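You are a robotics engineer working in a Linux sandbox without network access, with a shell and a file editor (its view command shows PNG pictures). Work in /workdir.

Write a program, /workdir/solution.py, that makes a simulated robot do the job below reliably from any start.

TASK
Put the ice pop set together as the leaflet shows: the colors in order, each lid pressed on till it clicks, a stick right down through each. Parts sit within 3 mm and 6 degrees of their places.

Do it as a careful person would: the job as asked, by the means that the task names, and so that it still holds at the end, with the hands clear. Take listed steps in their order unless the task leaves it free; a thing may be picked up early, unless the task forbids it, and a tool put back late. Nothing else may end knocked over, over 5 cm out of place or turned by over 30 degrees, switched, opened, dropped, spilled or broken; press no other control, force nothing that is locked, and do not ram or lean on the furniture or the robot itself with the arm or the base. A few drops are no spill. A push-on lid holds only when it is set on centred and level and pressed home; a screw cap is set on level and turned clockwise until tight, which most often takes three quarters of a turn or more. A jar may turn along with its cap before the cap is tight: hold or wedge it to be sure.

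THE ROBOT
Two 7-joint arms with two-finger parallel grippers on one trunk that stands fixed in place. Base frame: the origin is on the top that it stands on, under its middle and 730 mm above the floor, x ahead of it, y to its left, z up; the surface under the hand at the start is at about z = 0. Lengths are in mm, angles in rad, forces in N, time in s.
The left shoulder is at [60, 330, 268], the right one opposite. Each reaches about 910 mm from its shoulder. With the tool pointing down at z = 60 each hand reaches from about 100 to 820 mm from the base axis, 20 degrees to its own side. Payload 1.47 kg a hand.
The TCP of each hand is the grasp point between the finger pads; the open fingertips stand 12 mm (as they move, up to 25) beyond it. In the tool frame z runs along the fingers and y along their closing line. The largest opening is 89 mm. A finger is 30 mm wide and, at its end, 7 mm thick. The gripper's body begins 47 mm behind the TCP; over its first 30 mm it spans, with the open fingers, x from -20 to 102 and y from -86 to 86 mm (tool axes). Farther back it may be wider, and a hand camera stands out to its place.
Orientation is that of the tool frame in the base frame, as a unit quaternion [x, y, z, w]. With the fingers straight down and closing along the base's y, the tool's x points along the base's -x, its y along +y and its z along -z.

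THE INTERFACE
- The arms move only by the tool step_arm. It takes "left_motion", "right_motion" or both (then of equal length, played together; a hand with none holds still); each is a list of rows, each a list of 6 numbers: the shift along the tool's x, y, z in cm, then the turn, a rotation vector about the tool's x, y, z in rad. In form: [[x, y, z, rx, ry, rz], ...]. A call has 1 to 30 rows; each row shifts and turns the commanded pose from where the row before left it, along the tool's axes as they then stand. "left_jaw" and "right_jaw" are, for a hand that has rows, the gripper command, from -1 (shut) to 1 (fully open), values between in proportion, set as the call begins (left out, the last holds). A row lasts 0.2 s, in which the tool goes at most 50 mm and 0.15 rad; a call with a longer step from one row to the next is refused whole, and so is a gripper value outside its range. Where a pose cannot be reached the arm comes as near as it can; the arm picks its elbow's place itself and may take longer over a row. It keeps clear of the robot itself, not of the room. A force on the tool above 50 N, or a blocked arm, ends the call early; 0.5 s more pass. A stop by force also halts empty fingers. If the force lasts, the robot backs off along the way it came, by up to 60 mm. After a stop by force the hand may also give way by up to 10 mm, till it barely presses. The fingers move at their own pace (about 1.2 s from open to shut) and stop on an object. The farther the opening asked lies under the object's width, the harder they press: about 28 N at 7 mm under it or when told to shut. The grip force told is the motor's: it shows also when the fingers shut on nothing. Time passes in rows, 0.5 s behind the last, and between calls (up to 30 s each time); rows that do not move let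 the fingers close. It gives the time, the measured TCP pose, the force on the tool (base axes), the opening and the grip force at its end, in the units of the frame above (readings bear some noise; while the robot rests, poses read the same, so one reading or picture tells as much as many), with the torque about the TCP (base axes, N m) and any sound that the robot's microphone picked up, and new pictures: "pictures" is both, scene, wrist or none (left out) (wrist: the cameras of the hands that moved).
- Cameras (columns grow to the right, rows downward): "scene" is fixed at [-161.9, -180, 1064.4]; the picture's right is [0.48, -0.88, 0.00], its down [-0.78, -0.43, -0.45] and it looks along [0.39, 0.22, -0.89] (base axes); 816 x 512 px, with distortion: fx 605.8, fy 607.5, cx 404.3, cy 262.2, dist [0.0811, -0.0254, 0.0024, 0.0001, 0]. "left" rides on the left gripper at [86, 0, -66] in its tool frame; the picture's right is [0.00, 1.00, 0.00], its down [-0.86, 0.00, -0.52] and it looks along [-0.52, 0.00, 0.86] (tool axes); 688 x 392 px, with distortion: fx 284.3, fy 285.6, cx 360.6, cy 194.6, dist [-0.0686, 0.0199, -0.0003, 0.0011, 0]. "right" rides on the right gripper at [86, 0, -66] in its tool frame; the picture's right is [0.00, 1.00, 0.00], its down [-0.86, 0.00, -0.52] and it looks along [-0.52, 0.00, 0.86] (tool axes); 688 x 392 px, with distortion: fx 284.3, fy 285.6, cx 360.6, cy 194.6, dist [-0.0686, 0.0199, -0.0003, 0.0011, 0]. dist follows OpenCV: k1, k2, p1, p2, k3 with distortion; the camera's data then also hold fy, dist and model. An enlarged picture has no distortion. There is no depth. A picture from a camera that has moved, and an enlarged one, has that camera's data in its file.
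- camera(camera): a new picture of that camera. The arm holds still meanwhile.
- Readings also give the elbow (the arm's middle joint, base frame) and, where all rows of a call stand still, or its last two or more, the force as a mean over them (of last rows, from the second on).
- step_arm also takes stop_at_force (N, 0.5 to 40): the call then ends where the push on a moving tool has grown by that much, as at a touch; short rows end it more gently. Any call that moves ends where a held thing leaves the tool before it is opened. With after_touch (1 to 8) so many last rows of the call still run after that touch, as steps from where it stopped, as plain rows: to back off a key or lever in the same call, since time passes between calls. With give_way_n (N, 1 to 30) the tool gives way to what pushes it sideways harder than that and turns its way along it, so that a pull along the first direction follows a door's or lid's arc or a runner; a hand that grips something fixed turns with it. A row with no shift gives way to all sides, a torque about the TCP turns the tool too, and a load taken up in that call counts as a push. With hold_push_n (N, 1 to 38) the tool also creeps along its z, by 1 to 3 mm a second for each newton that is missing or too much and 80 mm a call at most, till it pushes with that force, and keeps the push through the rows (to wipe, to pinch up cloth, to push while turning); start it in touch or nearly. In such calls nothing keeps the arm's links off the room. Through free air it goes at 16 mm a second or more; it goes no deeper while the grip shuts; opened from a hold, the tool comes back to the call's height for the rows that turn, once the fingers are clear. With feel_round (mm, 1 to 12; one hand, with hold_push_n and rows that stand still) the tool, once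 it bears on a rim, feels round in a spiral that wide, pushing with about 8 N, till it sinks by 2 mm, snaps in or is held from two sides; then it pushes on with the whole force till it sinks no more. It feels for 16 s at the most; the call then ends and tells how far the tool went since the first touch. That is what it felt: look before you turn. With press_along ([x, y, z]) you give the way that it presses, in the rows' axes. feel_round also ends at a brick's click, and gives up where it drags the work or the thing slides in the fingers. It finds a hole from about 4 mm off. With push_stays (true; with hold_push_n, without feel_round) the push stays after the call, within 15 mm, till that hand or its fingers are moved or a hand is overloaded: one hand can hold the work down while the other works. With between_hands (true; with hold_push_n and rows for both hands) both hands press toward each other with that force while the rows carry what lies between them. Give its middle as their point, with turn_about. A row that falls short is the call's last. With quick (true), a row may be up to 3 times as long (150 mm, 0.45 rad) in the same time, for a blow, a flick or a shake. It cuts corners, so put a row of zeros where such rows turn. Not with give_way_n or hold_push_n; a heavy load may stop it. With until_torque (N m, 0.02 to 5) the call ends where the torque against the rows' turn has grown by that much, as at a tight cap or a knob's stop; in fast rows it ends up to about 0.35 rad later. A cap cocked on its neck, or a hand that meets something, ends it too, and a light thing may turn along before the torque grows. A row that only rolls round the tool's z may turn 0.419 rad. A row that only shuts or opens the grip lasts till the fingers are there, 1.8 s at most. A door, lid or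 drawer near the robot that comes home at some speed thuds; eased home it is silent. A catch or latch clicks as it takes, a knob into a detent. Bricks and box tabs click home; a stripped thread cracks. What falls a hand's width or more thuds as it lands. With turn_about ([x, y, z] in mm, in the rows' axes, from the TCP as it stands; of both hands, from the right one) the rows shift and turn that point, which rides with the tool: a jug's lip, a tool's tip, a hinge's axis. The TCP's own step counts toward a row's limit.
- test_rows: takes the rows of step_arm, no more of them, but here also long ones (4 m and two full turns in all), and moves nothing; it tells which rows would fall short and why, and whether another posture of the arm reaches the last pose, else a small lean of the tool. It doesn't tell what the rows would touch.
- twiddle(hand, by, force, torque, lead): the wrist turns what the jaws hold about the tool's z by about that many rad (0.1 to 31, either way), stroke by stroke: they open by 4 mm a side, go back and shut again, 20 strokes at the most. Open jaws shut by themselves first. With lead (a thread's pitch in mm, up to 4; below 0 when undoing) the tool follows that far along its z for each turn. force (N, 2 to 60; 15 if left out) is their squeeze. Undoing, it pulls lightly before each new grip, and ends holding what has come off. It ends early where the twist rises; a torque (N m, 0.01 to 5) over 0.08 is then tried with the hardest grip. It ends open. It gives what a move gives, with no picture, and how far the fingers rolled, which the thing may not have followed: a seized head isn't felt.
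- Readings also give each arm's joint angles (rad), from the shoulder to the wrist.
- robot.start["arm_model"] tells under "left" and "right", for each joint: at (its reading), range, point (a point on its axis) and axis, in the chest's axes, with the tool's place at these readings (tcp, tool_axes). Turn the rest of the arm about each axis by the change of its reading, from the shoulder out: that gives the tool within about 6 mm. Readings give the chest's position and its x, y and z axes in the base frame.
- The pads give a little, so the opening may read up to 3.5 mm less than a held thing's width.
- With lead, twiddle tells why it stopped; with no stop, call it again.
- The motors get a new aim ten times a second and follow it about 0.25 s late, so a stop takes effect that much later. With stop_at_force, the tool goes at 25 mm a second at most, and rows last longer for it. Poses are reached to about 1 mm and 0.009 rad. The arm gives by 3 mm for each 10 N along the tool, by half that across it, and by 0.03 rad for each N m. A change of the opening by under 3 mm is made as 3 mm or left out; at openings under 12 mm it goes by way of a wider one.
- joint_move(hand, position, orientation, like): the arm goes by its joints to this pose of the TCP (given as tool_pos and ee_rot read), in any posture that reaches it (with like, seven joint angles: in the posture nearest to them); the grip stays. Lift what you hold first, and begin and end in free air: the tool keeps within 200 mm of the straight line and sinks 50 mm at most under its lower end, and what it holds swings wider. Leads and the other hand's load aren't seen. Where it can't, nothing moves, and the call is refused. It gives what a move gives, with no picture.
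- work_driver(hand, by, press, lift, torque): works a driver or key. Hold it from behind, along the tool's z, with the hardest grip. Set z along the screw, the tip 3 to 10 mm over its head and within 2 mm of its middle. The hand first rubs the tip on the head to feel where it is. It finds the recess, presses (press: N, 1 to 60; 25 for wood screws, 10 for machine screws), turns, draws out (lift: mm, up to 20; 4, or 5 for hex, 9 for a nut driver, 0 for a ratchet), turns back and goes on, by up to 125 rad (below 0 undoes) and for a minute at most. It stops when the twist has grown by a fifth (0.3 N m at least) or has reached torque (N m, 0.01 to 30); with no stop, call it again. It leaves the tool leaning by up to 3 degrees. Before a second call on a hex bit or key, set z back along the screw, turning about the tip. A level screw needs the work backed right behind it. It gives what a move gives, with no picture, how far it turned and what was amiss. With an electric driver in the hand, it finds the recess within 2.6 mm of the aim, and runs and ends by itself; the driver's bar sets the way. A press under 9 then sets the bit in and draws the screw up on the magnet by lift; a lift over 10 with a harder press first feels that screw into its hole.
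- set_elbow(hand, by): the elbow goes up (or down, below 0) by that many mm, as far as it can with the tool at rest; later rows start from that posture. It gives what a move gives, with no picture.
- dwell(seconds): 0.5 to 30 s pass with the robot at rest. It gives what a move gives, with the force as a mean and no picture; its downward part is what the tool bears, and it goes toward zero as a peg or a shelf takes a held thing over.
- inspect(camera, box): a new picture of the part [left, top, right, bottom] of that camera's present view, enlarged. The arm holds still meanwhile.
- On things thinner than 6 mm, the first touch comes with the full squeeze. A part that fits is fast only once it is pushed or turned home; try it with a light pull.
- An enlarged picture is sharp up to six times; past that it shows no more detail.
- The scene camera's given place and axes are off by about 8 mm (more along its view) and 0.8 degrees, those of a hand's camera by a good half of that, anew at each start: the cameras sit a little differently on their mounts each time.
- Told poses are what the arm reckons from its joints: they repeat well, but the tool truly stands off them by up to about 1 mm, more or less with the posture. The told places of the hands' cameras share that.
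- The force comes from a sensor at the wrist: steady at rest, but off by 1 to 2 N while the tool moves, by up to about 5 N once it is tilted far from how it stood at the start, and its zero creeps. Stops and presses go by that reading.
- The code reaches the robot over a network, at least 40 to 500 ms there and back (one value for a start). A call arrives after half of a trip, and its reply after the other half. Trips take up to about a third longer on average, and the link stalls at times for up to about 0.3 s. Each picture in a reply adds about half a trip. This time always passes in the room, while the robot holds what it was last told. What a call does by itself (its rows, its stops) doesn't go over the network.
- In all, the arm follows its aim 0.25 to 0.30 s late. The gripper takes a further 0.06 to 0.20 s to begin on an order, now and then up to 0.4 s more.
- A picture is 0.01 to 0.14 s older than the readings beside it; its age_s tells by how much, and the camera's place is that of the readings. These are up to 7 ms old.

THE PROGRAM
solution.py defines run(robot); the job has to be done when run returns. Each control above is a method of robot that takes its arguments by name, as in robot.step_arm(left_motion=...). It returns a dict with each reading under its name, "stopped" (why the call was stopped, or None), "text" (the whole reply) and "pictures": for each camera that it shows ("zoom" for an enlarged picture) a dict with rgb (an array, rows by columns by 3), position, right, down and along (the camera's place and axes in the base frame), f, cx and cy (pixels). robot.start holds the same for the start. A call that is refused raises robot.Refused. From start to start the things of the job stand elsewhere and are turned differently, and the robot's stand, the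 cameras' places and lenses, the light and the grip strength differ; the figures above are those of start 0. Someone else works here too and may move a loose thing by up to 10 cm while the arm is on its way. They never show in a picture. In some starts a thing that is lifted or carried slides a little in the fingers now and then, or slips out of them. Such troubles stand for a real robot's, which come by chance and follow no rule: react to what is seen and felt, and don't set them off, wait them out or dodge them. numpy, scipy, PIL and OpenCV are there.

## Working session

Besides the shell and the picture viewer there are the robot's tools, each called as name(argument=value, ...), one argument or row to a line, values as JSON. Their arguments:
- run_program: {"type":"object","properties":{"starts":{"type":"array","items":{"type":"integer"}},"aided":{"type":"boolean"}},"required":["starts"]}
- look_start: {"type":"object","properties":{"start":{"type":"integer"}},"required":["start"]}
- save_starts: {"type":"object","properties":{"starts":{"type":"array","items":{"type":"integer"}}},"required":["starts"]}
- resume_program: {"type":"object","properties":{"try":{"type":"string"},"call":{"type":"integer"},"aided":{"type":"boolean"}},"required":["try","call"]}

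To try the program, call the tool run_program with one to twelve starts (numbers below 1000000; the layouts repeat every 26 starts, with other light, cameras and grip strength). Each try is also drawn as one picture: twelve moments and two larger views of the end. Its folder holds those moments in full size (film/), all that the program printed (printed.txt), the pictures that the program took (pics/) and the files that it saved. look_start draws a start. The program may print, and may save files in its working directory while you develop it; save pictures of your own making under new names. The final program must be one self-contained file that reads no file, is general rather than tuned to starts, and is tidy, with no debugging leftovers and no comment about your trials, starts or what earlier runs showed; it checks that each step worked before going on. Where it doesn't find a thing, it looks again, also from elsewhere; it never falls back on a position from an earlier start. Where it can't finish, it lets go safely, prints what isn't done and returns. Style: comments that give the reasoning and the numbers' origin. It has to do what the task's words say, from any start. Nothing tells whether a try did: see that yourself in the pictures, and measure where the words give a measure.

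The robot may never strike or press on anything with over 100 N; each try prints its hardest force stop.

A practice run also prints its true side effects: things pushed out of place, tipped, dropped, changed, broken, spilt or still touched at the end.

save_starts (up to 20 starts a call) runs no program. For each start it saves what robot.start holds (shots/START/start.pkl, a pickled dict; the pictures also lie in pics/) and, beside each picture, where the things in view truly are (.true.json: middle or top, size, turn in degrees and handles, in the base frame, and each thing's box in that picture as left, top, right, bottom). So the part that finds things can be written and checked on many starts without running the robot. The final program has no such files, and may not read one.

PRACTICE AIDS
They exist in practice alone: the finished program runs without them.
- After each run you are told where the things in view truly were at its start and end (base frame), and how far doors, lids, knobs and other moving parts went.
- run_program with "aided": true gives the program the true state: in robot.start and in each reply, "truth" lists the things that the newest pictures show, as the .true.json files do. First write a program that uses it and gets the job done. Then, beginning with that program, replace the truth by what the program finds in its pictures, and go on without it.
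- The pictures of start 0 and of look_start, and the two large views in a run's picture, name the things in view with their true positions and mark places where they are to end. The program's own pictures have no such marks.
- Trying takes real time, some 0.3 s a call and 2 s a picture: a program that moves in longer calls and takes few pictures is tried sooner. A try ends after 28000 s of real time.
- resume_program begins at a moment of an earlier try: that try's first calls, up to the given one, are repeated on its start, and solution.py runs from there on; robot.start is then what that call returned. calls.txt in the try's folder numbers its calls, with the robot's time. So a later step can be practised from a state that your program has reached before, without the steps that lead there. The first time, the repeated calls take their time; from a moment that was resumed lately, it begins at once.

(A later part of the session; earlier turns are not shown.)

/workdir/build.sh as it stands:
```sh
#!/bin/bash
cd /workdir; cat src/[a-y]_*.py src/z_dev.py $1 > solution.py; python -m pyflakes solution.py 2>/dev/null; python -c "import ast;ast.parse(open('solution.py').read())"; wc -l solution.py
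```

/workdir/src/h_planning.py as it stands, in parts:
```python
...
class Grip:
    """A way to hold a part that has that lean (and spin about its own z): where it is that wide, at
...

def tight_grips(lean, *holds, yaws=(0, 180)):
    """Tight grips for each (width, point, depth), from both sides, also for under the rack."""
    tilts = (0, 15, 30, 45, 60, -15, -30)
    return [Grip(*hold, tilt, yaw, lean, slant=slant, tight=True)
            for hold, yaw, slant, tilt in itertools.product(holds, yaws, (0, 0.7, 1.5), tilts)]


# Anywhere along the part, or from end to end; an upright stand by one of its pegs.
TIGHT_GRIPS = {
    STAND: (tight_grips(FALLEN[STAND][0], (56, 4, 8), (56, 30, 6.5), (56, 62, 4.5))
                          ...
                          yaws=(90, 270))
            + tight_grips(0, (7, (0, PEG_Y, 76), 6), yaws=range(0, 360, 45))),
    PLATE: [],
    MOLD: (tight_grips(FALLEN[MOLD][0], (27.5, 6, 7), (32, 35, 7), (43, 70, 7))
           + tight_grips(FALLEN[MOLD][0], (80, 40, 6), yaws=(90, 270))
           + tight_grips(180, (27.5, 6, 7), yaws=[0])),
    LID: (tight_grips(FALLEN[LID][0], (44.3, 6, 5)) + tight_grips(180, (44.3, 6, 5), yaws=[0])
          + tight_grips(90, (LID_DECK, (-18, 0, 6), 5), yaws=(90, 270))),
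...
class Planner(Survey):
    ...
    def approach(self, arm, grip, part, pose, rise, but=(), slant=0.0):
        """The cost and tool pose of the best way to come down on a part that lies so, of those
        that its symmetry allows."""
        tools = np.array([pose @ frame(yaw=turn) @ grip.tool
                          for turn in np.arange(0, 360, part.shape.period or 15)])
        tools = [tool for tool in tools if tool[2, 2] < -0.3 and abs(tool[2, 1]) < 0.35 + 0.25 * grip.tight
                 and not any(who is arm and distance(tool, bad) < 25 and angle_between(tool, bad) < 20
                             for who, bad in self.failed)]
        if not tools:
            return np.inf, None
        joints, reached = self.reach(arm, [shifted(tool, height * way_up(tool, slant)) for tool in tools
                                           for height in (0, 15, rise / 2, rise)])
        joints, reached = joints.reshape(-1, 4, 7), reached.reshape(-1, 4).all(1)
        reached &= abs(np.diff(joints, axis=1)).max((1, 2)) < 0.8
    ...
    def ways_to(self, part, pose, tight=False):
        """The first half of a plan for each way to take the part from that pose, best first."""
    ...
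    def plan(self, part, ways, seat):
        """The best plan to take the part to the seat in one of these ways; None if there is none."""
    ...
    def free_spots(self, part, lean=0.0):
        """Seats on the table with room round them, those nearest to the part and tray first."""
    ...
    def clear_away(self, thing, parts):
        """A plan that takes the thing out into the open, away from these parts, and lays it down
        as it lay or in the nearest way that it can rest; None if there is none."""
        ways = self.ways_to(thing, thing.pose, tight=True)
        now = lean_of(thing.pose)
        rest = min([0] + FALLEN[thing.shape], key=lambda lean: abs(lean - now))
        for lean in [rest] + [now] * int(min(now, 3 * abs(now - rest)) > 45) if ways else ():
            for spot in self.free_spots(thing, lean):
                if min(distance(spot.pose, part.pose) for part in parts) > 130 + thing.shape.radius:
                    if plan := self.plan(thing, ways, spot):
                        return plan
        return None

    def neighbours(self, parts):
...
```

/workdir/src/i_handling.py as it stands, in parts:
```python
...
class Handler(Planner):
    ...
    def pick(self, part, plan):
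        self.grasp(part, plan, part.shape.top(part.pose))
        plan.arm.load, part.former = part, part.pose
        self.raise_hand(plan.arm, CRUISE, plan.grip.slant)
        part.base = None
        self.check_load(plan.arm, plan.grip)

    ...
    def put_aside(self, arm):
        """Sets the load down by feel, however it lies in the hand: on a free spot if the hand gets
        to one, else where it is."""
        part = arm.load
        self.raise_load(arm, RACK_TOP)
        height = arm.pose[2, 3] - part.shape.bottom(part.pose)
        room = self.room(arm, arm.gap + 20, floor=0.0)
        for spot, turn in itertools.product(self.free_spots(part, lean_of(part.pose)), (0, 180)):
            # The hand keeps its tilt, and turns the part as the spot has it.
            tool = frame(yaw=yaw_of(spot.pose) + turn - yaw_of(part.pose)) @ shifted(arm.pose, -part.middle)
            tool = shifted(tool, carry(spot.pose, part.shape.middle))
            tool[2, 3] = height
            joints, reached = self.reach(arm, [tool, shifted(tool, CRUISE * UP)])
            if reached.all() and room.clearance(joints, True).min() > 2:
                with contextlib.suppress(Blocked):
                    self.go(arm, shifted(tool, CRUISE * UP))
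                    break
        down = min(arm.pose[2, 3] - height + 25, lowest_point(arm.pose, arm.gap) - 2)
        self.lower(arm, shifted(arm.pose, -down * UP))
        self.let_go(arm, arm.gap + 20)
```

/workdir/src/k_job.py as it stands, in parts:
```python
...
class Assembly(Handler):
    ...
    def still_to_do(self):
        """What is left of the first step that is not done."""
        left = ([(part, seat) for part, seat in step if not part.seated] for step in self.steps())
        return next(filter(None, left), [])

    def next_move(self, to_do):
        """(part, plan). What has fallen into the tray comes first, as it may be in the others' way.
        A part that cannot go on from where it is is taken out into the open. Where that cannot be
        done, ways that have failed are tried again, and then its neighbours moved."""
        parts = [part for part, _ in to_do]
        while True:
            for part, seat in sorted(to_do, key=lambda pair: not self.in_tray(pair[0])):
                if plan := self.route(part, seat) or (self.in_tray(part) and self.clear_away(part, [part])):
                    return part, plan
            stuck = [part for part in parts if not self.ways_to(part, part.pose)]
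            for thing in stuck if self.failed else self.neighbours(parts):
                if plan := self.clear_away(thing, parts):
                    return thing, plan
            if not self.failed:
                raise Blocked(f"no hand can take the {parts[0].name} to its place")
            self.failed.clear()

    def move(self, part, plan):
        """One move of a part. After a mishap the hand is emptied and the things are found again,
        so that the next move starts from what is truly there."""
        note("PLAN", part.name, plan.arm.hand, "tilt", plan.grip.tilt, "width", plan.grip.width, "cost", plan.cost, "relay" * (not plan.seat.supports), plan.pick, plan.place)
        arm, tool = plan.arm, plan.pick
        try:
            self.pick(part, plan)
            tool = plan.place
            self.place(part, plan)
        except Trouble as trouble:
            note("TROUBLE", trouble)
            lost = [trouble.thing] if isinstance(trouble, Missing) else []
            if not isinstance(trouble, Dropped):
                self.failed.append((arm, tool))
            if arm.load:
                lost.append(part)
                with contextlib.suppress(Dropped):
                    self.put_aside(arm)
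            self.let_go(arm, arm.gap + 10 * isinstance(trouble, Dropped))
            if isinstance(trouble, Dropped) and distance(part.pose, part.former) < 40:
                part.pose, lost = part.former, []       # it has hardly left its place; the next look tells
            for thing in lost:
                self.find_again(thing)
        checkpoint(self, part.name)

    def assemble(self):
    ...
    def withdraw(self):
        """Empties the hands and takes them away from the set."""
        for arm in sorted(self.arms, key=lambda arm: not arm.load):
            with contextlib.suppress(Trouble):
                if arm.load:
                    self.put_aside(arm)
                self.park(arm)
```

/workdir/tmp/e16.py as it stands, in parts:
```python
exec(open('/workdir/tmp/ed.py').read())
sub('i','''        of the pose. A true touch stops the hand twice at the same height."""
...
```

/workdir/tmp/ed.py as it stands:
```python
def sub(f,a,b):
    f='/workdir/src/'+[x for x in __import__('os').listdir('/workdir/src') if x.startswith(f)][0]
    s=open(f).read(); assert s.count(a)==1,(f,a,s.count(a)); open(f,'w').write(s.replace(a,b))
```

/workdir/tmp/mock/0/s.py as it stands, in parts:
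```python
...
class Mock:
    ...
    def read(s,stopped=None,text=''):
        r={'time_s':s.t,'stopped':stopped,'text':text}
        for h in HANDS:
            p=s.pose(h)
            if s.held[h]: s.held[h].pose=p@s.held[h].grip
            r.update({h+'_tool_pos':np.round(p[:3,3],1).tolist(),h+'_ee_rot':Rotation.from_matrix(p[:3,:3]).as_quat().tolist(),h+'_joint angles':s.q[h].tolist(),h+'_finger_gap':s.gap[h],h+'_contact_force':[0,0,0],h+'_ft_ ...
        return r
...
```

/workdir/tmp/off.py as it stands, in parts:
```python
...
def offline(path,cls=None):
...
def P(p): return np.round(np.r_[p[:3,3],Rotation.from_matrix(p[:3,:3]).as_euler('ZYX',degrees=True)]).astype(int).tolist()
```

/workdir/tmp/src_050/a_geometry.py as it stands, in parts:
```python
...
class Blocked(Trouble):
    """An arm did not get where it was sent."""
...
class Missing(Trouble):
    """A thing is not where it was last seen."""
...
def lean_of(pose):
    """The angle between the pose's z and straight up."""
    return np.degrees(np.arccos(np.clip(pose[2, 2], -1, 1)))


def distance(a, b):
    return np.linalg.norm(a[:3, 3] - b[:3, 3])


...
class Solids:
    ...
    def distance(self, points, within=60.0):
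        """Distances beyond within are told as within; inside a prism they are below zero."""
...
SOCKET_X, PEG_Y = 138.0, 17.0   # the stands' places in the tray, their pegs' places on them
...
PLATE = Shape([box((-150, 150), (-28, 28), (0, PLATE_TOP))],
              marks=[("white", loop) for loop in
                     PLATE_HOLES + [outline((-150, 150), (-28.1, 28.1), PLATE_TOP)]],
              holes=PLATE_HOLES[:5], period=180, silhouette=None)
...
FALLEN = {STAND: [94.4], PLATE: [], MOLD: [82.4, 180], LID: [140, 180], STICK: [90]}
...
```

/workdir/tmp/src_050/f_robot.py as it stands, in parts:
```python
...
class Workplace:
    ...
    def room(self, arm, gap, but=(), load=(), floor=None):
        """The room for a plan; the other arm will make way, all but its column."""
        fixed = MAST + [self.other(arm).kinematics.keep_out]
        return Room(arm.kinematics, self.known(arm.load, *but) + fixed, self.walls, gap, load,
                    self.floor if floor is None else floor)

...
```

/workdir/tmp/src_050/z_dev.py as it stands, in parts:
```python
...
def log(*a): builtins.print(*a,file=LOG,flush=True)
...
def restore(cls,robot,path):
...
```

View /workdir/runs/053_start92/film.png

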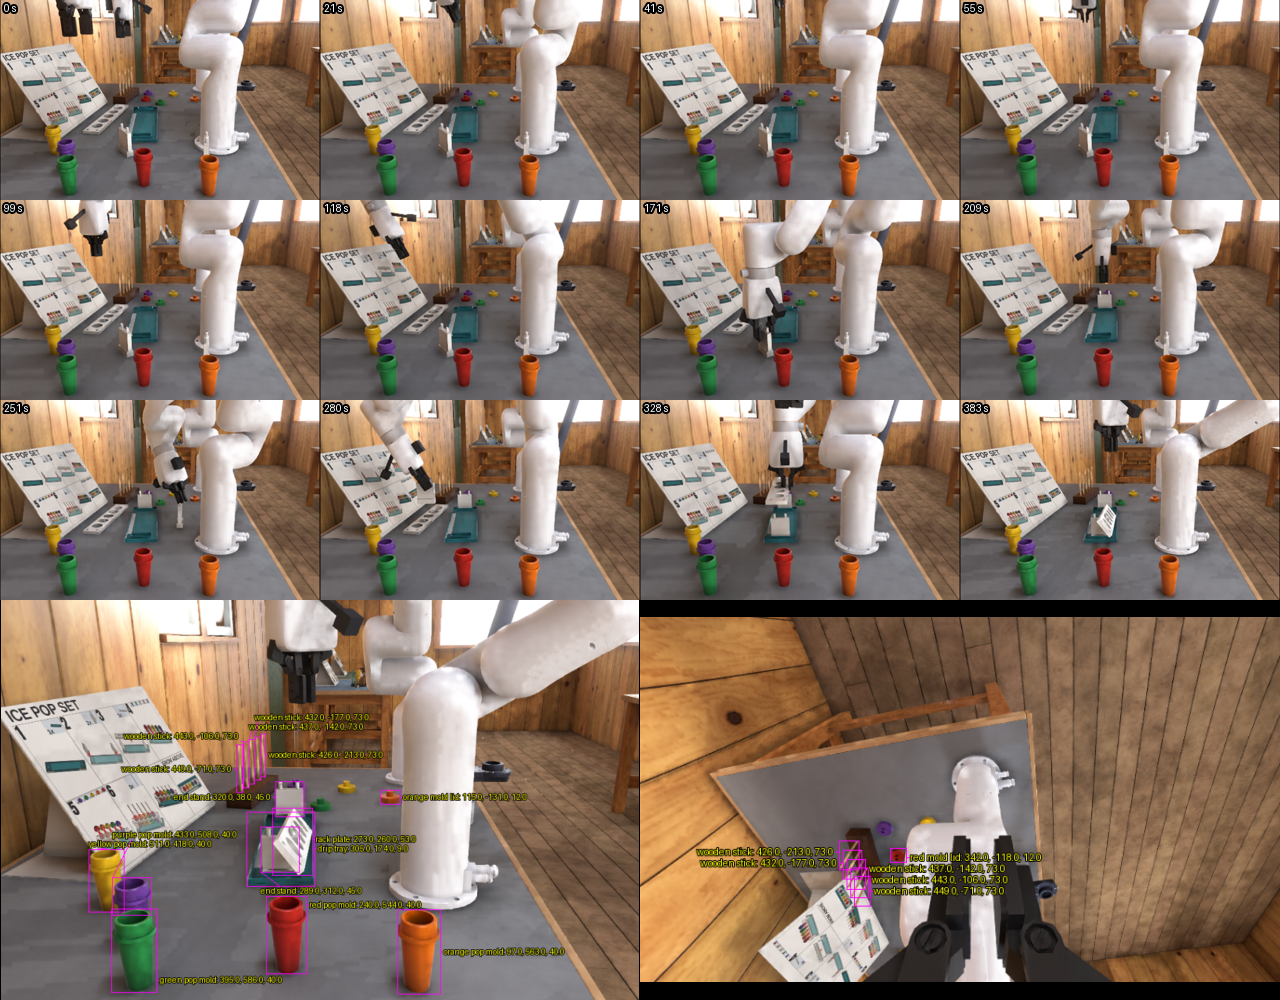

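```bash
cd /workdir; cat > tmp/e1.py <<'EOF'
exec(open('/workdir/tmp/ed.py').read())
sub('h', '''def tight_grips(lean, *holds, yaws=(0, 180)):''', '''def tight_grips(lean, *holds, yaws=(0, 180), spin=0.0):''')
sub('h', '''[Grip(*hold, tilt, yaw, lean, slant=slant, tight=True)''', '''[Grip(*hold, tilt, yaw, lean, spin, slant=slant, tight=True)''')
sub('h', '''# Anywhere along the part, or from end to end; an upright stand by one of its pegs.
''', '''# Anywhere along the part, or from end to end; an upright stand by one of its pegs; a stand on its
# narrow side and a plate on its edge by their faces.
''')
sub('h', '''            + tight_grips(0, (7, (0, PEG_Y, 76), 6), yaws=range(0, 360, 45))),
    PLATE: [],
''', '''            + tight_grips(0, (7, (0, PEG_Y, 76), 6), yaws=range(0, 360, 45))
            + tight_grips(90, (12, (0, -20, 42), 8), spin=-90)),
    PLATE: (tight_grips(0, (56, 7.5, 3), (56, (45, 0, 7.5), 3))
            + tight_grips(90, (10, (0, -22, 5), 6), (10, (45, -22, 5), 6), (10, (-45, -22, 5), 6),
                          yaws=(90, 270), spin=-90)),
''')
sub('h', '''0.35 + 0.25 * grip.tight''', '''0.35 + 0.37 * grip.tight''')
sub('k', '''        done, ways that have failed are tried again, and then its neighbours moved."""
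''', '''        done, ways that have failed are tried again, and then its neighbours moved. The last
        resort is a plan without a seat, for a part that a hand can take but not lay down squarely."""
''')
sub('k', '''            if not self.failed:
                raise Blocked(f"no hand can take the {parts[0].name} to its place")
            self.failed.clear()
''', '''            if not self.failed:
                break
            self.failed.clear()
        for part in parts:
            if ways := self.ways_to(part, part.pose, tight=True):
                return part, ways[0]
        raise Blocked(f"no hand can take the {parts[0].name} to its place")
''')
sub('k', '''"relay" * (not plan.seat.supports), plan.pick, plan.place)''', '''"relay" * (not (plan.seat and plan.seat.supports)), plan.pick, plan.place)''')
sub('k', '''            self.pick(part, plan)
            tool = plan.place
''', '''            self.pick(part, plan)
            if not plan.seat:
                self.put_aside(arm)
                raise Missing(part, "has been set down by feel")
            tool = plan.place
''')
EOF
python tmp/e1.py; cat tmp/res.sh tmp/callno.py; cat src/z_dev.py | tail -40; cat > tmp/t71.py <<'EOF'
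exec(open('/workdir/tmp/off.py').read())
for run,get in (('053_start92',lambda w:w.plate),('052_start43',lambda w:[s for s in w.stands if not s.seated][0])):
    w=offline(sorted(glob.glob('/workdir/runs/%s/cp_*.pkl'%run))[-1]); t=time.time()
    part=get(w); print(P(part.pose))
    ways=w.ways_to(part,part.pose,True); print('%.0fs'%(time.time()-t),[(round(p.cost),p.arm.hand[0],p.grip.width,p.grip.tilt,p.grip.slant,P(p.pick)) for p in ways][:8])
    try:
        pt,p=w.next_move(w.still_to_do()); print('%.0fs'%(time.time()-t),pt.name,round(p.cost),p.arm.hand,p.grip.width,P(p.pick),p.place is not None and P(p.place))
    except Trouble as e: print(e)
EOF
python tmp/t71.py
```

```text
#!/bin/bash
# res.sh CP : build a main that resumes from this checkpoint
cat > /workdir/tmp/main_r.py <<EOT
def run(robot):
    import traceback
    w=restore(Assembly,robot,'$(ls /workdir/runs/$1*/cp_$2.pkl)')
    try: w.assemble(); w.withdraw()
    except Exception:
        log(traceback.format_exc()); print(traceback.format_exc()[-300:])
EOT
/workdir/build.sh tmp/main_r.py
# callno.py RUN N : number in calls.txt of log call N
import sys,re
run,n=sys.argv[1],int(sys.argv[2]); L=open(f'/workdir/runs/{run}/log.txt').read().split('\n')
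t=[l for l in L if l.startswith('CHECKPOINT %d '%n)][0].split()[-3]; print(t)
C=open(f'/workdir/runs/{run}/calls.txt').read().split('\n')
for l in C:
    m=re.findall(r'\d+\.\d+',l)
    if m and abs(float(m[0])-float(t))<3: print(l[:110])
def keep(view,thing,others):
    KEPT[0]+=1; os.makedirs('fits',exist_ok=True)
    im=np.clip(view.rgb*view.gray,0,255).astype(np.uint8)[:,:,::-1].copy(); raw=im.copy()
    e=Edges(view,thing,Solids(others+view.robot))
    if len(e.points):
        e.match(thing.pose,3); m=e.misses(thing.pose); p=view.project(carry(thing.pose,e.points))
        for q,w,mm in zip(p,e.weight,m):
            cv2.circle(im,tuple(np.rint(q*16).astype(int)),14,(0,255,0) if w>.5 and abs(mm)<0.8+0.2*view.scale_at(thing.middle) else ((0,255,255) if w>.5 else (255,0,255)),-1,cv2.LINE_AA,4)
    cv2.putText(im,'%d %s'%(KEPT[0],thing.name),(5,20),0,.7,(255,255,255),2)
    cv2.imwrite('fits/%03d.jpg'%KEPT[0],im); log('      fit picture',KEPT[0])
def keep_case(view,thing,others,spread,about):
    os.makedirs('cases',exist_ok=True)
    pickle.dump(dict(n=KEPT[0]+1,f=view.focal[0],told=view.told,mount=view.arm.mount,gap=view.arm.gap,gray=view.gray,thing=(thing.name,thing.pose),others=[(t.name,t.pose) for t in others],spread=spread,about=about,held=thing is view.arm.load),open('cases/%03d.pkl'%(KEPT[0]+1),'wb'))
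def state_of(w):
    return dict(things=[(t.name,t.pose,t.seated) for t in w.things],more=[(t.base and w.things.index(t.base),t.former) for t in w.things],stands=[w.things.index(s) for s in w.stands],mounts=[a.mount for a in w.arms],sides=w.sides,start=w.dev_start,n=w.robot.n,readings={k:v for k,v in w.readings.items() if k!='pictures'})
def checkpoint(w,name):
    pickle.dump(state_of(w),open('cp_%03d.pkl'%w.robot.n,'wb')); log('CHECKPOINT',w.robot.n,name,'t',w.readings['time_s'],'cpu %.0f'%time.process_time())
def restore(cls,robot,path):
    S=pickle.load(open(path,'rb')); spy=Spy(robot); spy.start=dict(S['start']); spy.start.update(robot.start); spy.start.update(S['readings']); spy.n=S['n']
    w=cls(spy); w.dev_start=S['start']; w.sides=S['sides']
    for t,(n,p,s) in zip(w.things,S['things']): t.pose,t.seated=p,s
    for t in w.things:
        if t.seated: t.base=w.tray
    for t,(b,f) in zip(w.things,S.get('more',[])): t.base,t.former=b and w.things[b],f
    w.floor=85
    w.stands=[w.things[k] for k in S['stands']]
    for a,m in zip(w.arms,S['mounts']): a.mount=m
    for a in w.arms: w.look(a)
    return w
def truth_in_tray(robot):
    T=[]
    for c in ('scene','left','right'):
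        r=robot.camera(camera=c)['truth']; T+=r if isinstance(r,list) else r['things']
    T={(t['name'],tuple(t['centre'])):t for t in T}
    tray=[t for t in T.values() if t['name']=='drip tray'][0]; F=inverse(frame(tray['centre'],tray['yaw']))
    out=[]
    for (n,c),t in sorted(T.items()):
        p=carry(F,c); pitch=138 if 'stand' in n else 50
        if abs(p[1])<20 and n!='drip tray' and 'stick' not in n: out.append('%s(%.1f %.1f)'%(n[:3]+n[-3],p[0]-pitch*round(p[0]/pitch),p[1]))
    log('TRUTH tray',tray['centre'],tray['yaw'],*out)
[277, 261, 51, 95, -10, -52]
2s [(24, 'l', 10, 0, 0, [303, 213, 78, 95, -10, -142]), (24, 'l', 10, 0, 0, [299, 257, 86, 95, -10, -142]), (25, 'l', 10, 0, 0, [303, 213, 78, -85, 10, 142]), (25, 'l', 10, 0, 0, [299, 257, 86, -85, 10, 142]), (32, 'l', 10, 15, 0, [304, 217, 82, 85, -21, -140]), (32, 'l', 10, 15, 0, [300, 262, 89, 85, -21, -140]), (32, 'l', 10, -15, 0, [305, 208, 80, 104, 2, -143]), (32, 'l', 10, -15, 0, [301, 253, 88, 104, 2, -143])]
4s rack plate 63 right 10 [305, 212, 82, 74, -32, -135] [155, 2, 160, 46, 44, -124]
[233, 310, 28, 39, 0, -90]
1s [(23, 'l', 12, -30, 0, [208, 342, 69, -51, 30, 180]), (24, 'l', 12, 30, 0, [208, 342, 69, 129, -30, -180]), (31, 'r', 12, 60, 0, [215, 334, 66, 128, -60, -179]), (32, 'l', 12, 45, 0, [211, 338, 68, 128, -45, -180]), (46, 'r', 12, -30, 0.7, [208, 342, 69, -51, 30, 180]), (51, 'l', 12, -30, 0.7, [208, 342, 69, -51, 30, 180]), (52, 'r', 12, 45, 0, [211, 338, 68, 128, -45, -180]), (52, 'l', 12, 30, 0.7, [208, 342, 69, 129, -30, -180])]
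4s stand 23 left 12 [208, 342, 69, -51, 30, 180] False
```

```bash
cd /workdir; cat > tmp/e1.py <<'EOF'
exec(open('/workdir/tmp/ed.py').read())
sub('k', '''        done, ways that have failed are tried again, and then its neighbours moved. The last
        resort is a plan without a seat, for a part that a hand can take but not lay down squarely."""
''','''        done, ways that have failed are tried again, and then its neighbours moved."""
''')
sub('k', '''            if not self.failed:
                break
            self.failed.clear()
        for part in parts:
            if ways := self.ways_to(part, part.pose, tight=True):
                return part, ways[0]
        raise Blocked(f"no hand can take the {parts[0].name} to its place")
''','''            if not self.failed:
                raise Blocked(f"no hand can take the {parts[0].name} to its place")
            self.failed.clear()
''')
sub('h', '''        as it lay or in the nearest way that it can rest; None if there is none."""
        ways = self.ways_to(thing, thing.pose, tight=True)
        now = lean_of(thing.pose)
        rest = min([0] + FALLEN[thing.shape], key=lambda lean: abs(lean - now))
        for lean in [rest] + [now] * int(min(now, 3 * abs(now - rest)) > 45) if ways else ():
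            for spot in self.free_spots(thing, lean):
                if min(distance(spot.pose, part.pose) for part in parts) > 130 + thing.shape.radius:
                    if plan := self.plan(thing, ways, spot):
                        return plan
        return None
''', '''        as it lay or in the nearest way that it can rest; None if there is none. Where the hand
        cannot lay a fallen part down squarely, the plan has no seat, and that is left to its feel."""
        ways = self.ways_to(thing, thing.pose, tight=True)
        if not ways:
            return None
        now = lean_of(thing.pose)
        rest = min([0] + FALLEN[thing.shape], key=lambda lean: abs(lean - now))
        for lean in [rest] + [now] * int(thing.shape is not PLATE and min(now, 3 * abs(now - rest)) > 45):
            for spot in self.free_spots(thing, lean):
                if min(distance(spot.pose, part.pose) for part in parts) > 130 + thing.shape.radius:
                    if plan := self.plan(thing, ways, spot):
                        return plan
        return ways[0] if now > 10 and thing in parts else None
''')
sub('i', '''self.free_spots(part, lean_of(part.pose)), (0, 180)):''', '''spots, (0, 180)):''')
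sub('i', '''        room = self.room(arm, arm.gap + 20, floor=0.0)
''', '''        room = self.room(arm, arm.gap + 20, floor=0.0)
        spots = self.free_spots(part, lean_of(part.pose) * (part.shape is not PLATE))
''')
EOF
python tmp/e1.py; python tmp/t71.py; python tmp/callno.py 053_start92 213;  python tmp/callno.py 052_start43 158; cat > tmp/res2.sh <<'EOF'
#!/bin/bash
# res2.sh RUN CP STEPS: resume and stop after so many steps
cat > /workdir/tmp/main_r.py <<EOT
def run(robot):
    import traceback
    w=restore(Assembly,robot,'$(ls /workdir/runs/$1*/cp_$2.pkl)')
    steps=w.steps; w.steps=lambda: itertools.islice(steps(),$3); w.centre_molds=lambda: None
    try: w.assemble(); w.withdraw()
    except Exception:
        log(traceback.format_exc()); print(traceback.format_exc()[-300:])
EOT
/workdir/build.sh tmp/main_r.py
EOF
chmod +x tmp/res2.sh; tmp/res2.sh 053_start92 213 2
```

```text
[277, 261, 51, 95, -10, -52]
2s [(24, 'l', 10, 0, 0, [303, 213, 78, 95, -10, -142]), (24, 'l', 10, 0, 0, [299, 257, 86, 95, -10, -142]), (25, 'l', 10, 0, 0, [303, 213, 78, -85, 10, 142]), (25, 'l', 10, 0, 0, [299, 257, 86, -85, 10, 142]), (32, 'l', 10, 15, 0, [304, 217, 82, 85, -21, -140]), (32, 'l', 10, 15, 0, [300, 262, 89, 85, -21, -140]), (32, 'l', 10, -15, 0, [305, 208, 80, 104, 2, -143]), (32, 'l', 10, -15, 0, [301, 253, 88, 104, 2, -143])]
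4s rack plate 24 left 10 [303, 213, 78, 95, -10, -142] False
[233, 310, 28, 39, 0, -90]
1s [(23, 'l', 12, -30, 0, [208, 342, 69, -51, 30, 180]), (24, 'l', 12, 30, 0, [208, 342, 69, 129, -30, -180]), (31, 'r', 12, 60, 0, [215, 334, 66, 128, -60, -179]), (32, 'l', 12, 45, 0, [211, 338, 68, 128, -45, -180]), (46, 'r', 12, -30, 0.7, [208, 342, 69, -51, 30, 180]), (51, 'l', 12, -30, 0.7, [208, 342, 69, -51, 30, 180]), (52, 'r', 12, 45, 0, [211, 338, 68, 128, -45, -180]), (52, 'l', 12, 30, 0.7, [208, 342, 69, 129, -30, -180])]
2s stand 23 left 12 [208, 342, 69, -51, 30, 180] False
383.1
210 380.2 s inspect
211 382.0 s joint_move
212 383.1 s dwell
213 383.3 s inspect
336.4
155 335.2 s joint_move
156 336.4 s dwell
157 336.5 s inspect
2551 solution.py
```

resume_program(
  try="053_start92",
  call=213,
)

```text
start 92: the program ran to its end; ended at 393 s after 8 calls; force stops 0; side effects: none; picture: runs/054_start92/film.png
truly, at the start (base frame, mm): drip tray middle [303.0, 174.0, 9.0], turned 97.0 degrees; end stand middle [316.0, 400.0, 41.0], turned -141.0 degrees; end stand middle [97.0, 444.0, 41.0], turned 177.0 degrees; rack plate middle [445.0, 130.0, 5.0], turned -96.0 degrees; red pop mold middle [240.0, 544.0, 40.0], turned 123.0 degrees; wooden stick middle [449.0, -71.0, 73.0], turned -99.0 degrees; orange pop mold middle [97.0, 563.0, 40.0], turned 152.0 degrees; wooden stick middle [443.0, -106.0, 73.0], turned -99.0 degrees; yellow pop mold middle [511.0, 418.0, 40.0], turned 121.0 degrees; wooden stick middle [437.0, -142.0, 73.0], turned -99.0 degrees; green pop mold middle [395.0, 586.0, 40.0], turned -123.0 degrees; wooden stick middle [432.0, -177.0, 73.0], turned -99.0 degrees; purple pop mold middle [433.0, 508.0, 40.0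], turned -136.0 degrees; wooden stick middle [426.0, -213.0, 73.0], turned -99.0 degrees; red mold lid middle [342.0, -118.0, 12.0], turned -93.0 degrees; orange mold lid middle [115.0, -131.0, 12.0], turned -169.0 degrees
truly, at the end (base frame, mm): drip tray middle [305.0, 174.0, 9.0], turned 97.0 degrees; end stand middle [320.0, 38.0, 45.0], turned 96.0 degrees; end stand middle [289.0, 312.0, 45.0], turned 97.0 degrees; rack plate middle [273.0, 260.0, 53.0], turned -85.0 degrees; red pop mold middle [240.0, 544.0, 40.0], turned 123.0 degrees; wooden stick middle [449.0, -71.0, 73.0], turned -99.0 degrees; orange pop mold middle [97.0, 563.0, 40.0], turned 152.0 degrees; wooden stick middle [443.0, -106.0, 73.0], turned -99.0 degrees; yellow pop mold middle [511.0, 418.0, 40.0], turned 121.0 degrees; wooden stick middle [437.0, -142.0, 73.0], turned -99.0 degrees; green pop mold middle [395.0, 586.0, 40.0], turned -123.0 degrees; wooden stick middle [432.0, -177.0, 73.0], turned -99.0 degrees; purple pop mold middle [433.0, 508.0, 40.0], turned -136.0 degrees; wooden stick middle [426.0, -213.0, 73.0], turned -99.0 degrees; red mold lid middle [342.0, -118.0, 12.0], turned -93.0 degrees; orange mold lid middle [115.0, -131.0, 12.0], turned -169.0 degrees
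    return _nx.concatenate(arrs, 0, dtype=dtype, casting=casting)
           ~~~~~~~~~~~~~~~^^^^^^^^^^^^^^^^^^^^^^^^^^^^^^^^^^^^^^^
ValueError: need at least one array to concatenate
```

```bash
cd /workdir; tail -42 runs/054_start92/log.txt | cut -c1-170; cat src/c_fitting.py
```

```text
PLAN rack plate left tilt 0 width 10 cost 24.19 relay [302.5, 213.1, 78.5, 95.1, -9.6, -142.5] None
   #216 t=387.0 step_ l [252.7, 286.4, 295.0] F [-0.2, 0.1, 0.4] gap 18.1 q [0.22, -1.01, 0.0, 2.59, 0.0, 1.56, 2.66] {'left_jaw': -0.5945945945945945}  
vantage [0.0, 0.0, 0.0] 0.85 40.00
   #217 t=388.2 joint r [22.6, -546.6, 539.7] F [-0.1, -0.2, -0.3] gap 10.1 q [-1.72, -0.56, -0.01, 1.59, -0.0, 2.11, 0.01]   
   #218 t=389.8 joint l [315.4, 257.5, 263.7] F [-1.2, 1.0, 0.2] gap 18.1 q [0.22, -0.43, 0.02, 2.32, 0.04, 1.59, 2.3]   
   #219 t=391.3 joint l [369.0, 227.4, 169.0] F [-1.9, 1.5, -0.3] gap 18.1 q [0.25, 0.15, 0.01, 2.05, 0.08, 1.6, 1.95]   
   #221 inspect left [166, 0, 540, 213]
Traceback (most recent call last):
  File "solution.py", line 2549, in run
    try: w.assemble(); w.withdraw()
         ~~~~~~~~~~^^
  File "solution.py", line 2407, in assemble
    self.move(part, plan)
    ~~~~~~~~~^^^^^^^^^^^^
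  File "solution.py", line 2376, in move
    self.pick(part, plan)
    ~~~~~~~~~^^^^^^^^^^^^
  File "solution.py", line 2190, in pick
    self.grasp(part, plan, part.shape.top(part.pose))
    ~~~~~~~~~~^^^^^^^^^^^^^^^^^^^^^^^^^^^^^^^^^^^^^^^
  File "solution.py", line 2160, in grasp
    self.observe(arm, shifted(plan.pick, hover * up), part, landmarks(part, part.middle))
    ~~~~~~~~~~~~^^^^^^^^^^^^^^^^^^^^^^^^^^^^^^^^^^^^^^^^^^^^^^^^^^^^^^^^^^^^^^^^^^^^^^^^^
  File "solution.py", line 2039, in observe
    if self.measure_resting(arm, thing, points):
       ~~~~~~~~~~~~~~~~~~~~^^^^^^^^^^^^^^^^^^^^
  File "solution.py", line 2072, in measure_resting
    pose = self.measure(arm, thing, points, [(0, (4, 4, 0.3, lean, lean, turn)),
  File "solution.py", line 2055, in measure
    pose, share = fit([view], thing, others, spread, about)
                  ~~~^^^^^^^^^^^^^^^^^^^^^^^^^^^^^^^^^^^^^^
  File "solution.py", line 705, in fit
    edges = Edges(view, thing, others)
  File "solution.py", line 611, in __init__
    points, normals = np.vstack(points), np.vstack(normals)
                      ~~~~~~~~~^^^^^^^^
ValueError: need at least one array to concatenate



# ---------------------------------------------------------------------------------------------
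# Measuring: a part's edges are fitted to those in the pictures
# ---------------------------------------------------------------------------------------------

def sample(image, pixels, outside=0.0):
    """The image at an array of pixels (rows x columns x 2), interpolated."""
    return cv2.remap(image, pixels.astype(np.float32), None, cv2.INTER_LINEAR,
                     borderMode=cv2.BORDER_CONSTANT, borderValue=[outside] * 4)


class Edges:
    """Points on the edges that a view should show of a thing: where they lie on the thing, the
    way inward in the picture and the paint that lies that way."""

    def __init__(self, view, thing, others):
        shape, pose = thing.shape, thing.pose
        eye_level = carry(inverse(pose), view.eye)[2]
        loops = [(paint, loop, False) for paint, loop in shape.marks if loop[0, 2] < eye_level]
        for piece in shape.pieces if shape.silhouette else ():
            pixels = view.project(carry(pose, piece.corners)).astype(np.float32)
            order = cv2.convexHull(pixels, clockwise=True, returnPoints=False)[:, 0]
            loops.append((thing.paint if shape.silhouette == "own" else "any", piece.corners[order], True))
        covered = view.draw(shape, pose)
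        for other in others.things if thing.paint in COLOURS else ():
            if other.paint == thing.paint:      # a lid has no outline against its mold
                covered |= view.silhouette(other)
        itself = Solids([thing])
        self.scale = view.scale_at(thing.middle)
        spacing = max(1.0, 3.0 / self.scale)
        points, normals, paints = [], [], []
        for paint, loop, is_silhouette in loops:
            loop = np.vstack([loop, loop[:1]])
            run = np.r_[0, np.cumsum(np.linalg.norm(np.diff(loop, axis=0), axis=1))]
            stops = np.arange(spacing / 2, run[-1], max(spacing, run[-1] / 300))
            here, ahead = (np.column_stack([np.interp(stops + by, run, c) for c in loop.T])
                           for by in (0, 0.02))
            pixels = view.project(carry(pose, here))
            way = view.project(carry(pose, ahead)) - pixels
            inward = unit(way)[:, ::-1] * (1, -1)
            keep = view.inside(pixels, 6) & (sample(view.clear.astype(np.uint8), pixels[None])[0] > 0)
            keep &= np.linalg.norm(way, axis=1) > 0.004 * self.scale      # not end on
            if is_silhouette:
                keep &= sample(covered, (pixels - 2.5 * inward)[None])[0] == 0
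            elif paint == "any":
                keep &= ~itself.hide(carry(pose, here), view.eye, margin=-0.3)
            points.append(here[keep])
            normals.append(inward[keep])
            paints += [paint] * int(keep.sum())
        points, normals = np.vstack(points), np.vstack(normals)
        keep = ~others.hide(carry(pose, points), view.eye)
        if shape.blind:
            keep &= ~shape.blind(points)
        self.view, self.points, self.normals = view, points[keep], normals[keep]
        self.paints = np.array(paints, dtype=str)[keep]

    def steps(self, pixels, blur, coarse=False):
        """By how much the paint rises inward, at rows of trial pixels for the points."""
        rise = np.zeros(pixels.shape[:2], np.float32)
        for paint in set(self.paints):
            mine = self.paints == paint
            slopes = sample(self.view.slopes(paint, blur, coarse), pixels[:, mine])
            half = slopes.shape[2] // 2
            across = (slopes[..., :half] * self.normals[mine, :1]
                      + slopes[..., half:] * self.normals[mine, 1:])
            rise[:, mine] = across[..., 0] if half == 1 else np.linalg.norm(across, axis=2)
        return rise

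    def match(self, pose, reach):
        """Looks up to reach pixels to both sides for the true edge; near ones count for more."""
        pixels = self.view.project(carry(pose, self.points))
        offsets = np.arange(-reach - 1, reach + 1.01, 0.5)
        rise = self.steps(pixels + offsets[:, None, None] * self.normals, 0.8)
        before, here, after = rise[:-2], rise[1:-1], rise[2:]
        merit = here * ((here >= before) & (here > after)) / (1 + (offsets[1:-1, None] / reach * 2) ** 2)
        pick = merit.argmax(0), np.arange(len(pixels))
        bend = np.minimum(before[pick] - 2 * here[pick] + after[pick], -1e-6)
        found = offsets[1:-1][pick[0]] + 0.25 * (before[pick] - after[pick]) / bend
        self.found = pixels + np.clip(found, -reach - 1, reach + 1)[:, None] * self.normals
        self.weight = smoothstep(here[pick], 0.02, 0.08) * (merit[pick] > 0)

    def misses(self, pose, inset=0.0):
        offsets = self.view.project(carry(pose, self.points)) - self.found
        return (offsets * self.normals).sum(1) + inset * self.scale


class Doubt:
    """How far a thing may be from its pose: standard deviations along and round the axes of a
    frame. By default that is the thing's own frame."""

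    def __init__(self, thing, spread, about=None):
        self.spread = np.maximum(np.array(spread, float), 1e-3)
        self.about = thing.pose if about is None else about
        self.within = inverse(self.about) @ thing.pose

    def pose(self, step):
        return self.about @ screw(step) @ self.within


def painted(view, thing, others):
    """The share of the thing's outline that has its paint 2 mm farther in."""
    edges = Edges(view, thing, others)
    pixels = view.project(carry(thing.pose, edges.points)) + 2 * edges.scale * edges.normals
    return sample(view.likeness(thing.paint), pixels[None]).mean() if len(pixels) else 0.0


def importance(slopes):
    """Shares for edge points, from how far each unknown moves each of them across its edge. Half goes
    by leverage: the few points on a stick's tip tell its swing, which all the others do not."""
    leverage = (slopes * np.linalg.solve(slopes.T @ slopes + 0.1 * len(slopes) * np.eye(slopes.shape[1]),
                                         slopes.T).T).sum(1) + 1e-9
    return (1 / len(slopes) + leverage / leverage.sum()) / 2


def snap(edges, doubt):
    """The step within the doubt that lays most edge points on edges: a random search that
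    narrows round its best, on ever sharper pictures. It needs no close first guess."""
    random = np.random.default_rng(0)
    best = np.zeros(6)
    for narrowing in (1.6, 0.45, 0.15):
        def pixels_at(step):
            return edges.view.project(carry(doubt.pose(step), edges.points))
        pixels = pixels_at(best)
        flow = np.array([pixels_at(best + 0.1 * change) - pixels for change in np.diag(doubt.spread)]) * 10
        trials = random.normal(0, narrowing, (900, 6)) * (np.arange(900) > 0)[:, None]
        blur = np.clip(0.2 * narrowing * np.sqrt((flow ** 2).sum((0, 2)).mean()), 1.0, 8.0)
        rise = edges.steps(pixels + np.tensordot(trials, flow, 1), round(blur), coarse=True)
        doubtful = ((best / doubt.spread + trials) ** 2).sum(1)
        merit = np.sqrt(np.maximum(rise, 0)) @ importance((flow * edges.normals).sum(2).T)
        best = best + trials[(merit - 0.002 * doubtful).argmax()] * doubt.spread
    return best


def fit(views, thing, others, spread, about=None, mount=None):
    """Gives the thing's pose and the share of its edge that lies on an edge of the pictures.
    With mount, the camera's mount is fitted as well and comes as a third result."""
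    doubt = Doubt(thing, spread, about)
    # The unknowns: the pose; how far bevels and blur set the edges in, which would otherwise pass
    # for distance; and the mount.
    scale = np.r_[doubt.spread, 0.3, [3.0] * 3, [0.6] * 3][:7 if mount is None else 13]
    state = np.zeros(len(scale))
    groups = []
    for view in views:
        edges = Edges(view, thing, others)
        if len(edges.points) >= 15:
            loose = doubt if mount is None else Doubt(thing, (5, 5, 3, 0.5, 0.5, 1.5))
            step = snap(edges, loose)
            edges = Edges(view, thing.at(loose.pose(step)), others)
            if len(edges.points) >= 15:
                edges.match(loose.pose(step), 4)
                groups.append(edges)
                state[:6] = step if mount is None else 0

    def misses(state):
        if mount is not None:
            for view in views:
                view.remount(mount @ screw(state[7:]))
        pose = doubt.pose(state[:6])
        return np.concatenate([edges.misses(pose, state[6]) for edges in groups])

    def slopes(state):
        moved = np.column_stack([misses(state + 0.01 * change) for change in np.diag(scale)])
        return (moved - misses(state)[:, None]) * 100

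    for tolerances in ((6, 3, 1.5), (1.5, 1, 0.8), (0.8, 0.8, 0.8)):
        if groups:
            # Neighbouring points err together, by the pixel and by the model's faults alike.
            weight = np.concatenate([edges.weight / (2.5 + (0.5 * edges.scale) ** 2) for edges in groups])
            for tolerance in tolerances:
                slope, now = slopes(state), misses(state)
                trust = weight / (1 + (now / tolerance) ** 2)
                state = state - scale * np.linalg.solve(slope.T * trust @ slope + np.eye(len(scale)),
                                                        slope.T * trust @ now + state / scale)
            misses(state)
        pose = doubt.pose(state[:6])
        groups = [edges for edges in (Edges(edges.view, thing.at(pose), others) for edges in groups)
                  if len(edges.points)]
        for edges in groups:
            edges.match(pose, 3)
    found = [edges.weight * (abs(edges.misses(pose, state[6])) < 0.8 + 0.2 * edges.scale) for edges in groups]
    share = np.concatenate(found) @ importance(slopes(state)[:, :6]) if found else 0.0
    return (pose, share) + (() if mount is None else (mount @ screw(state[7:]),))
```

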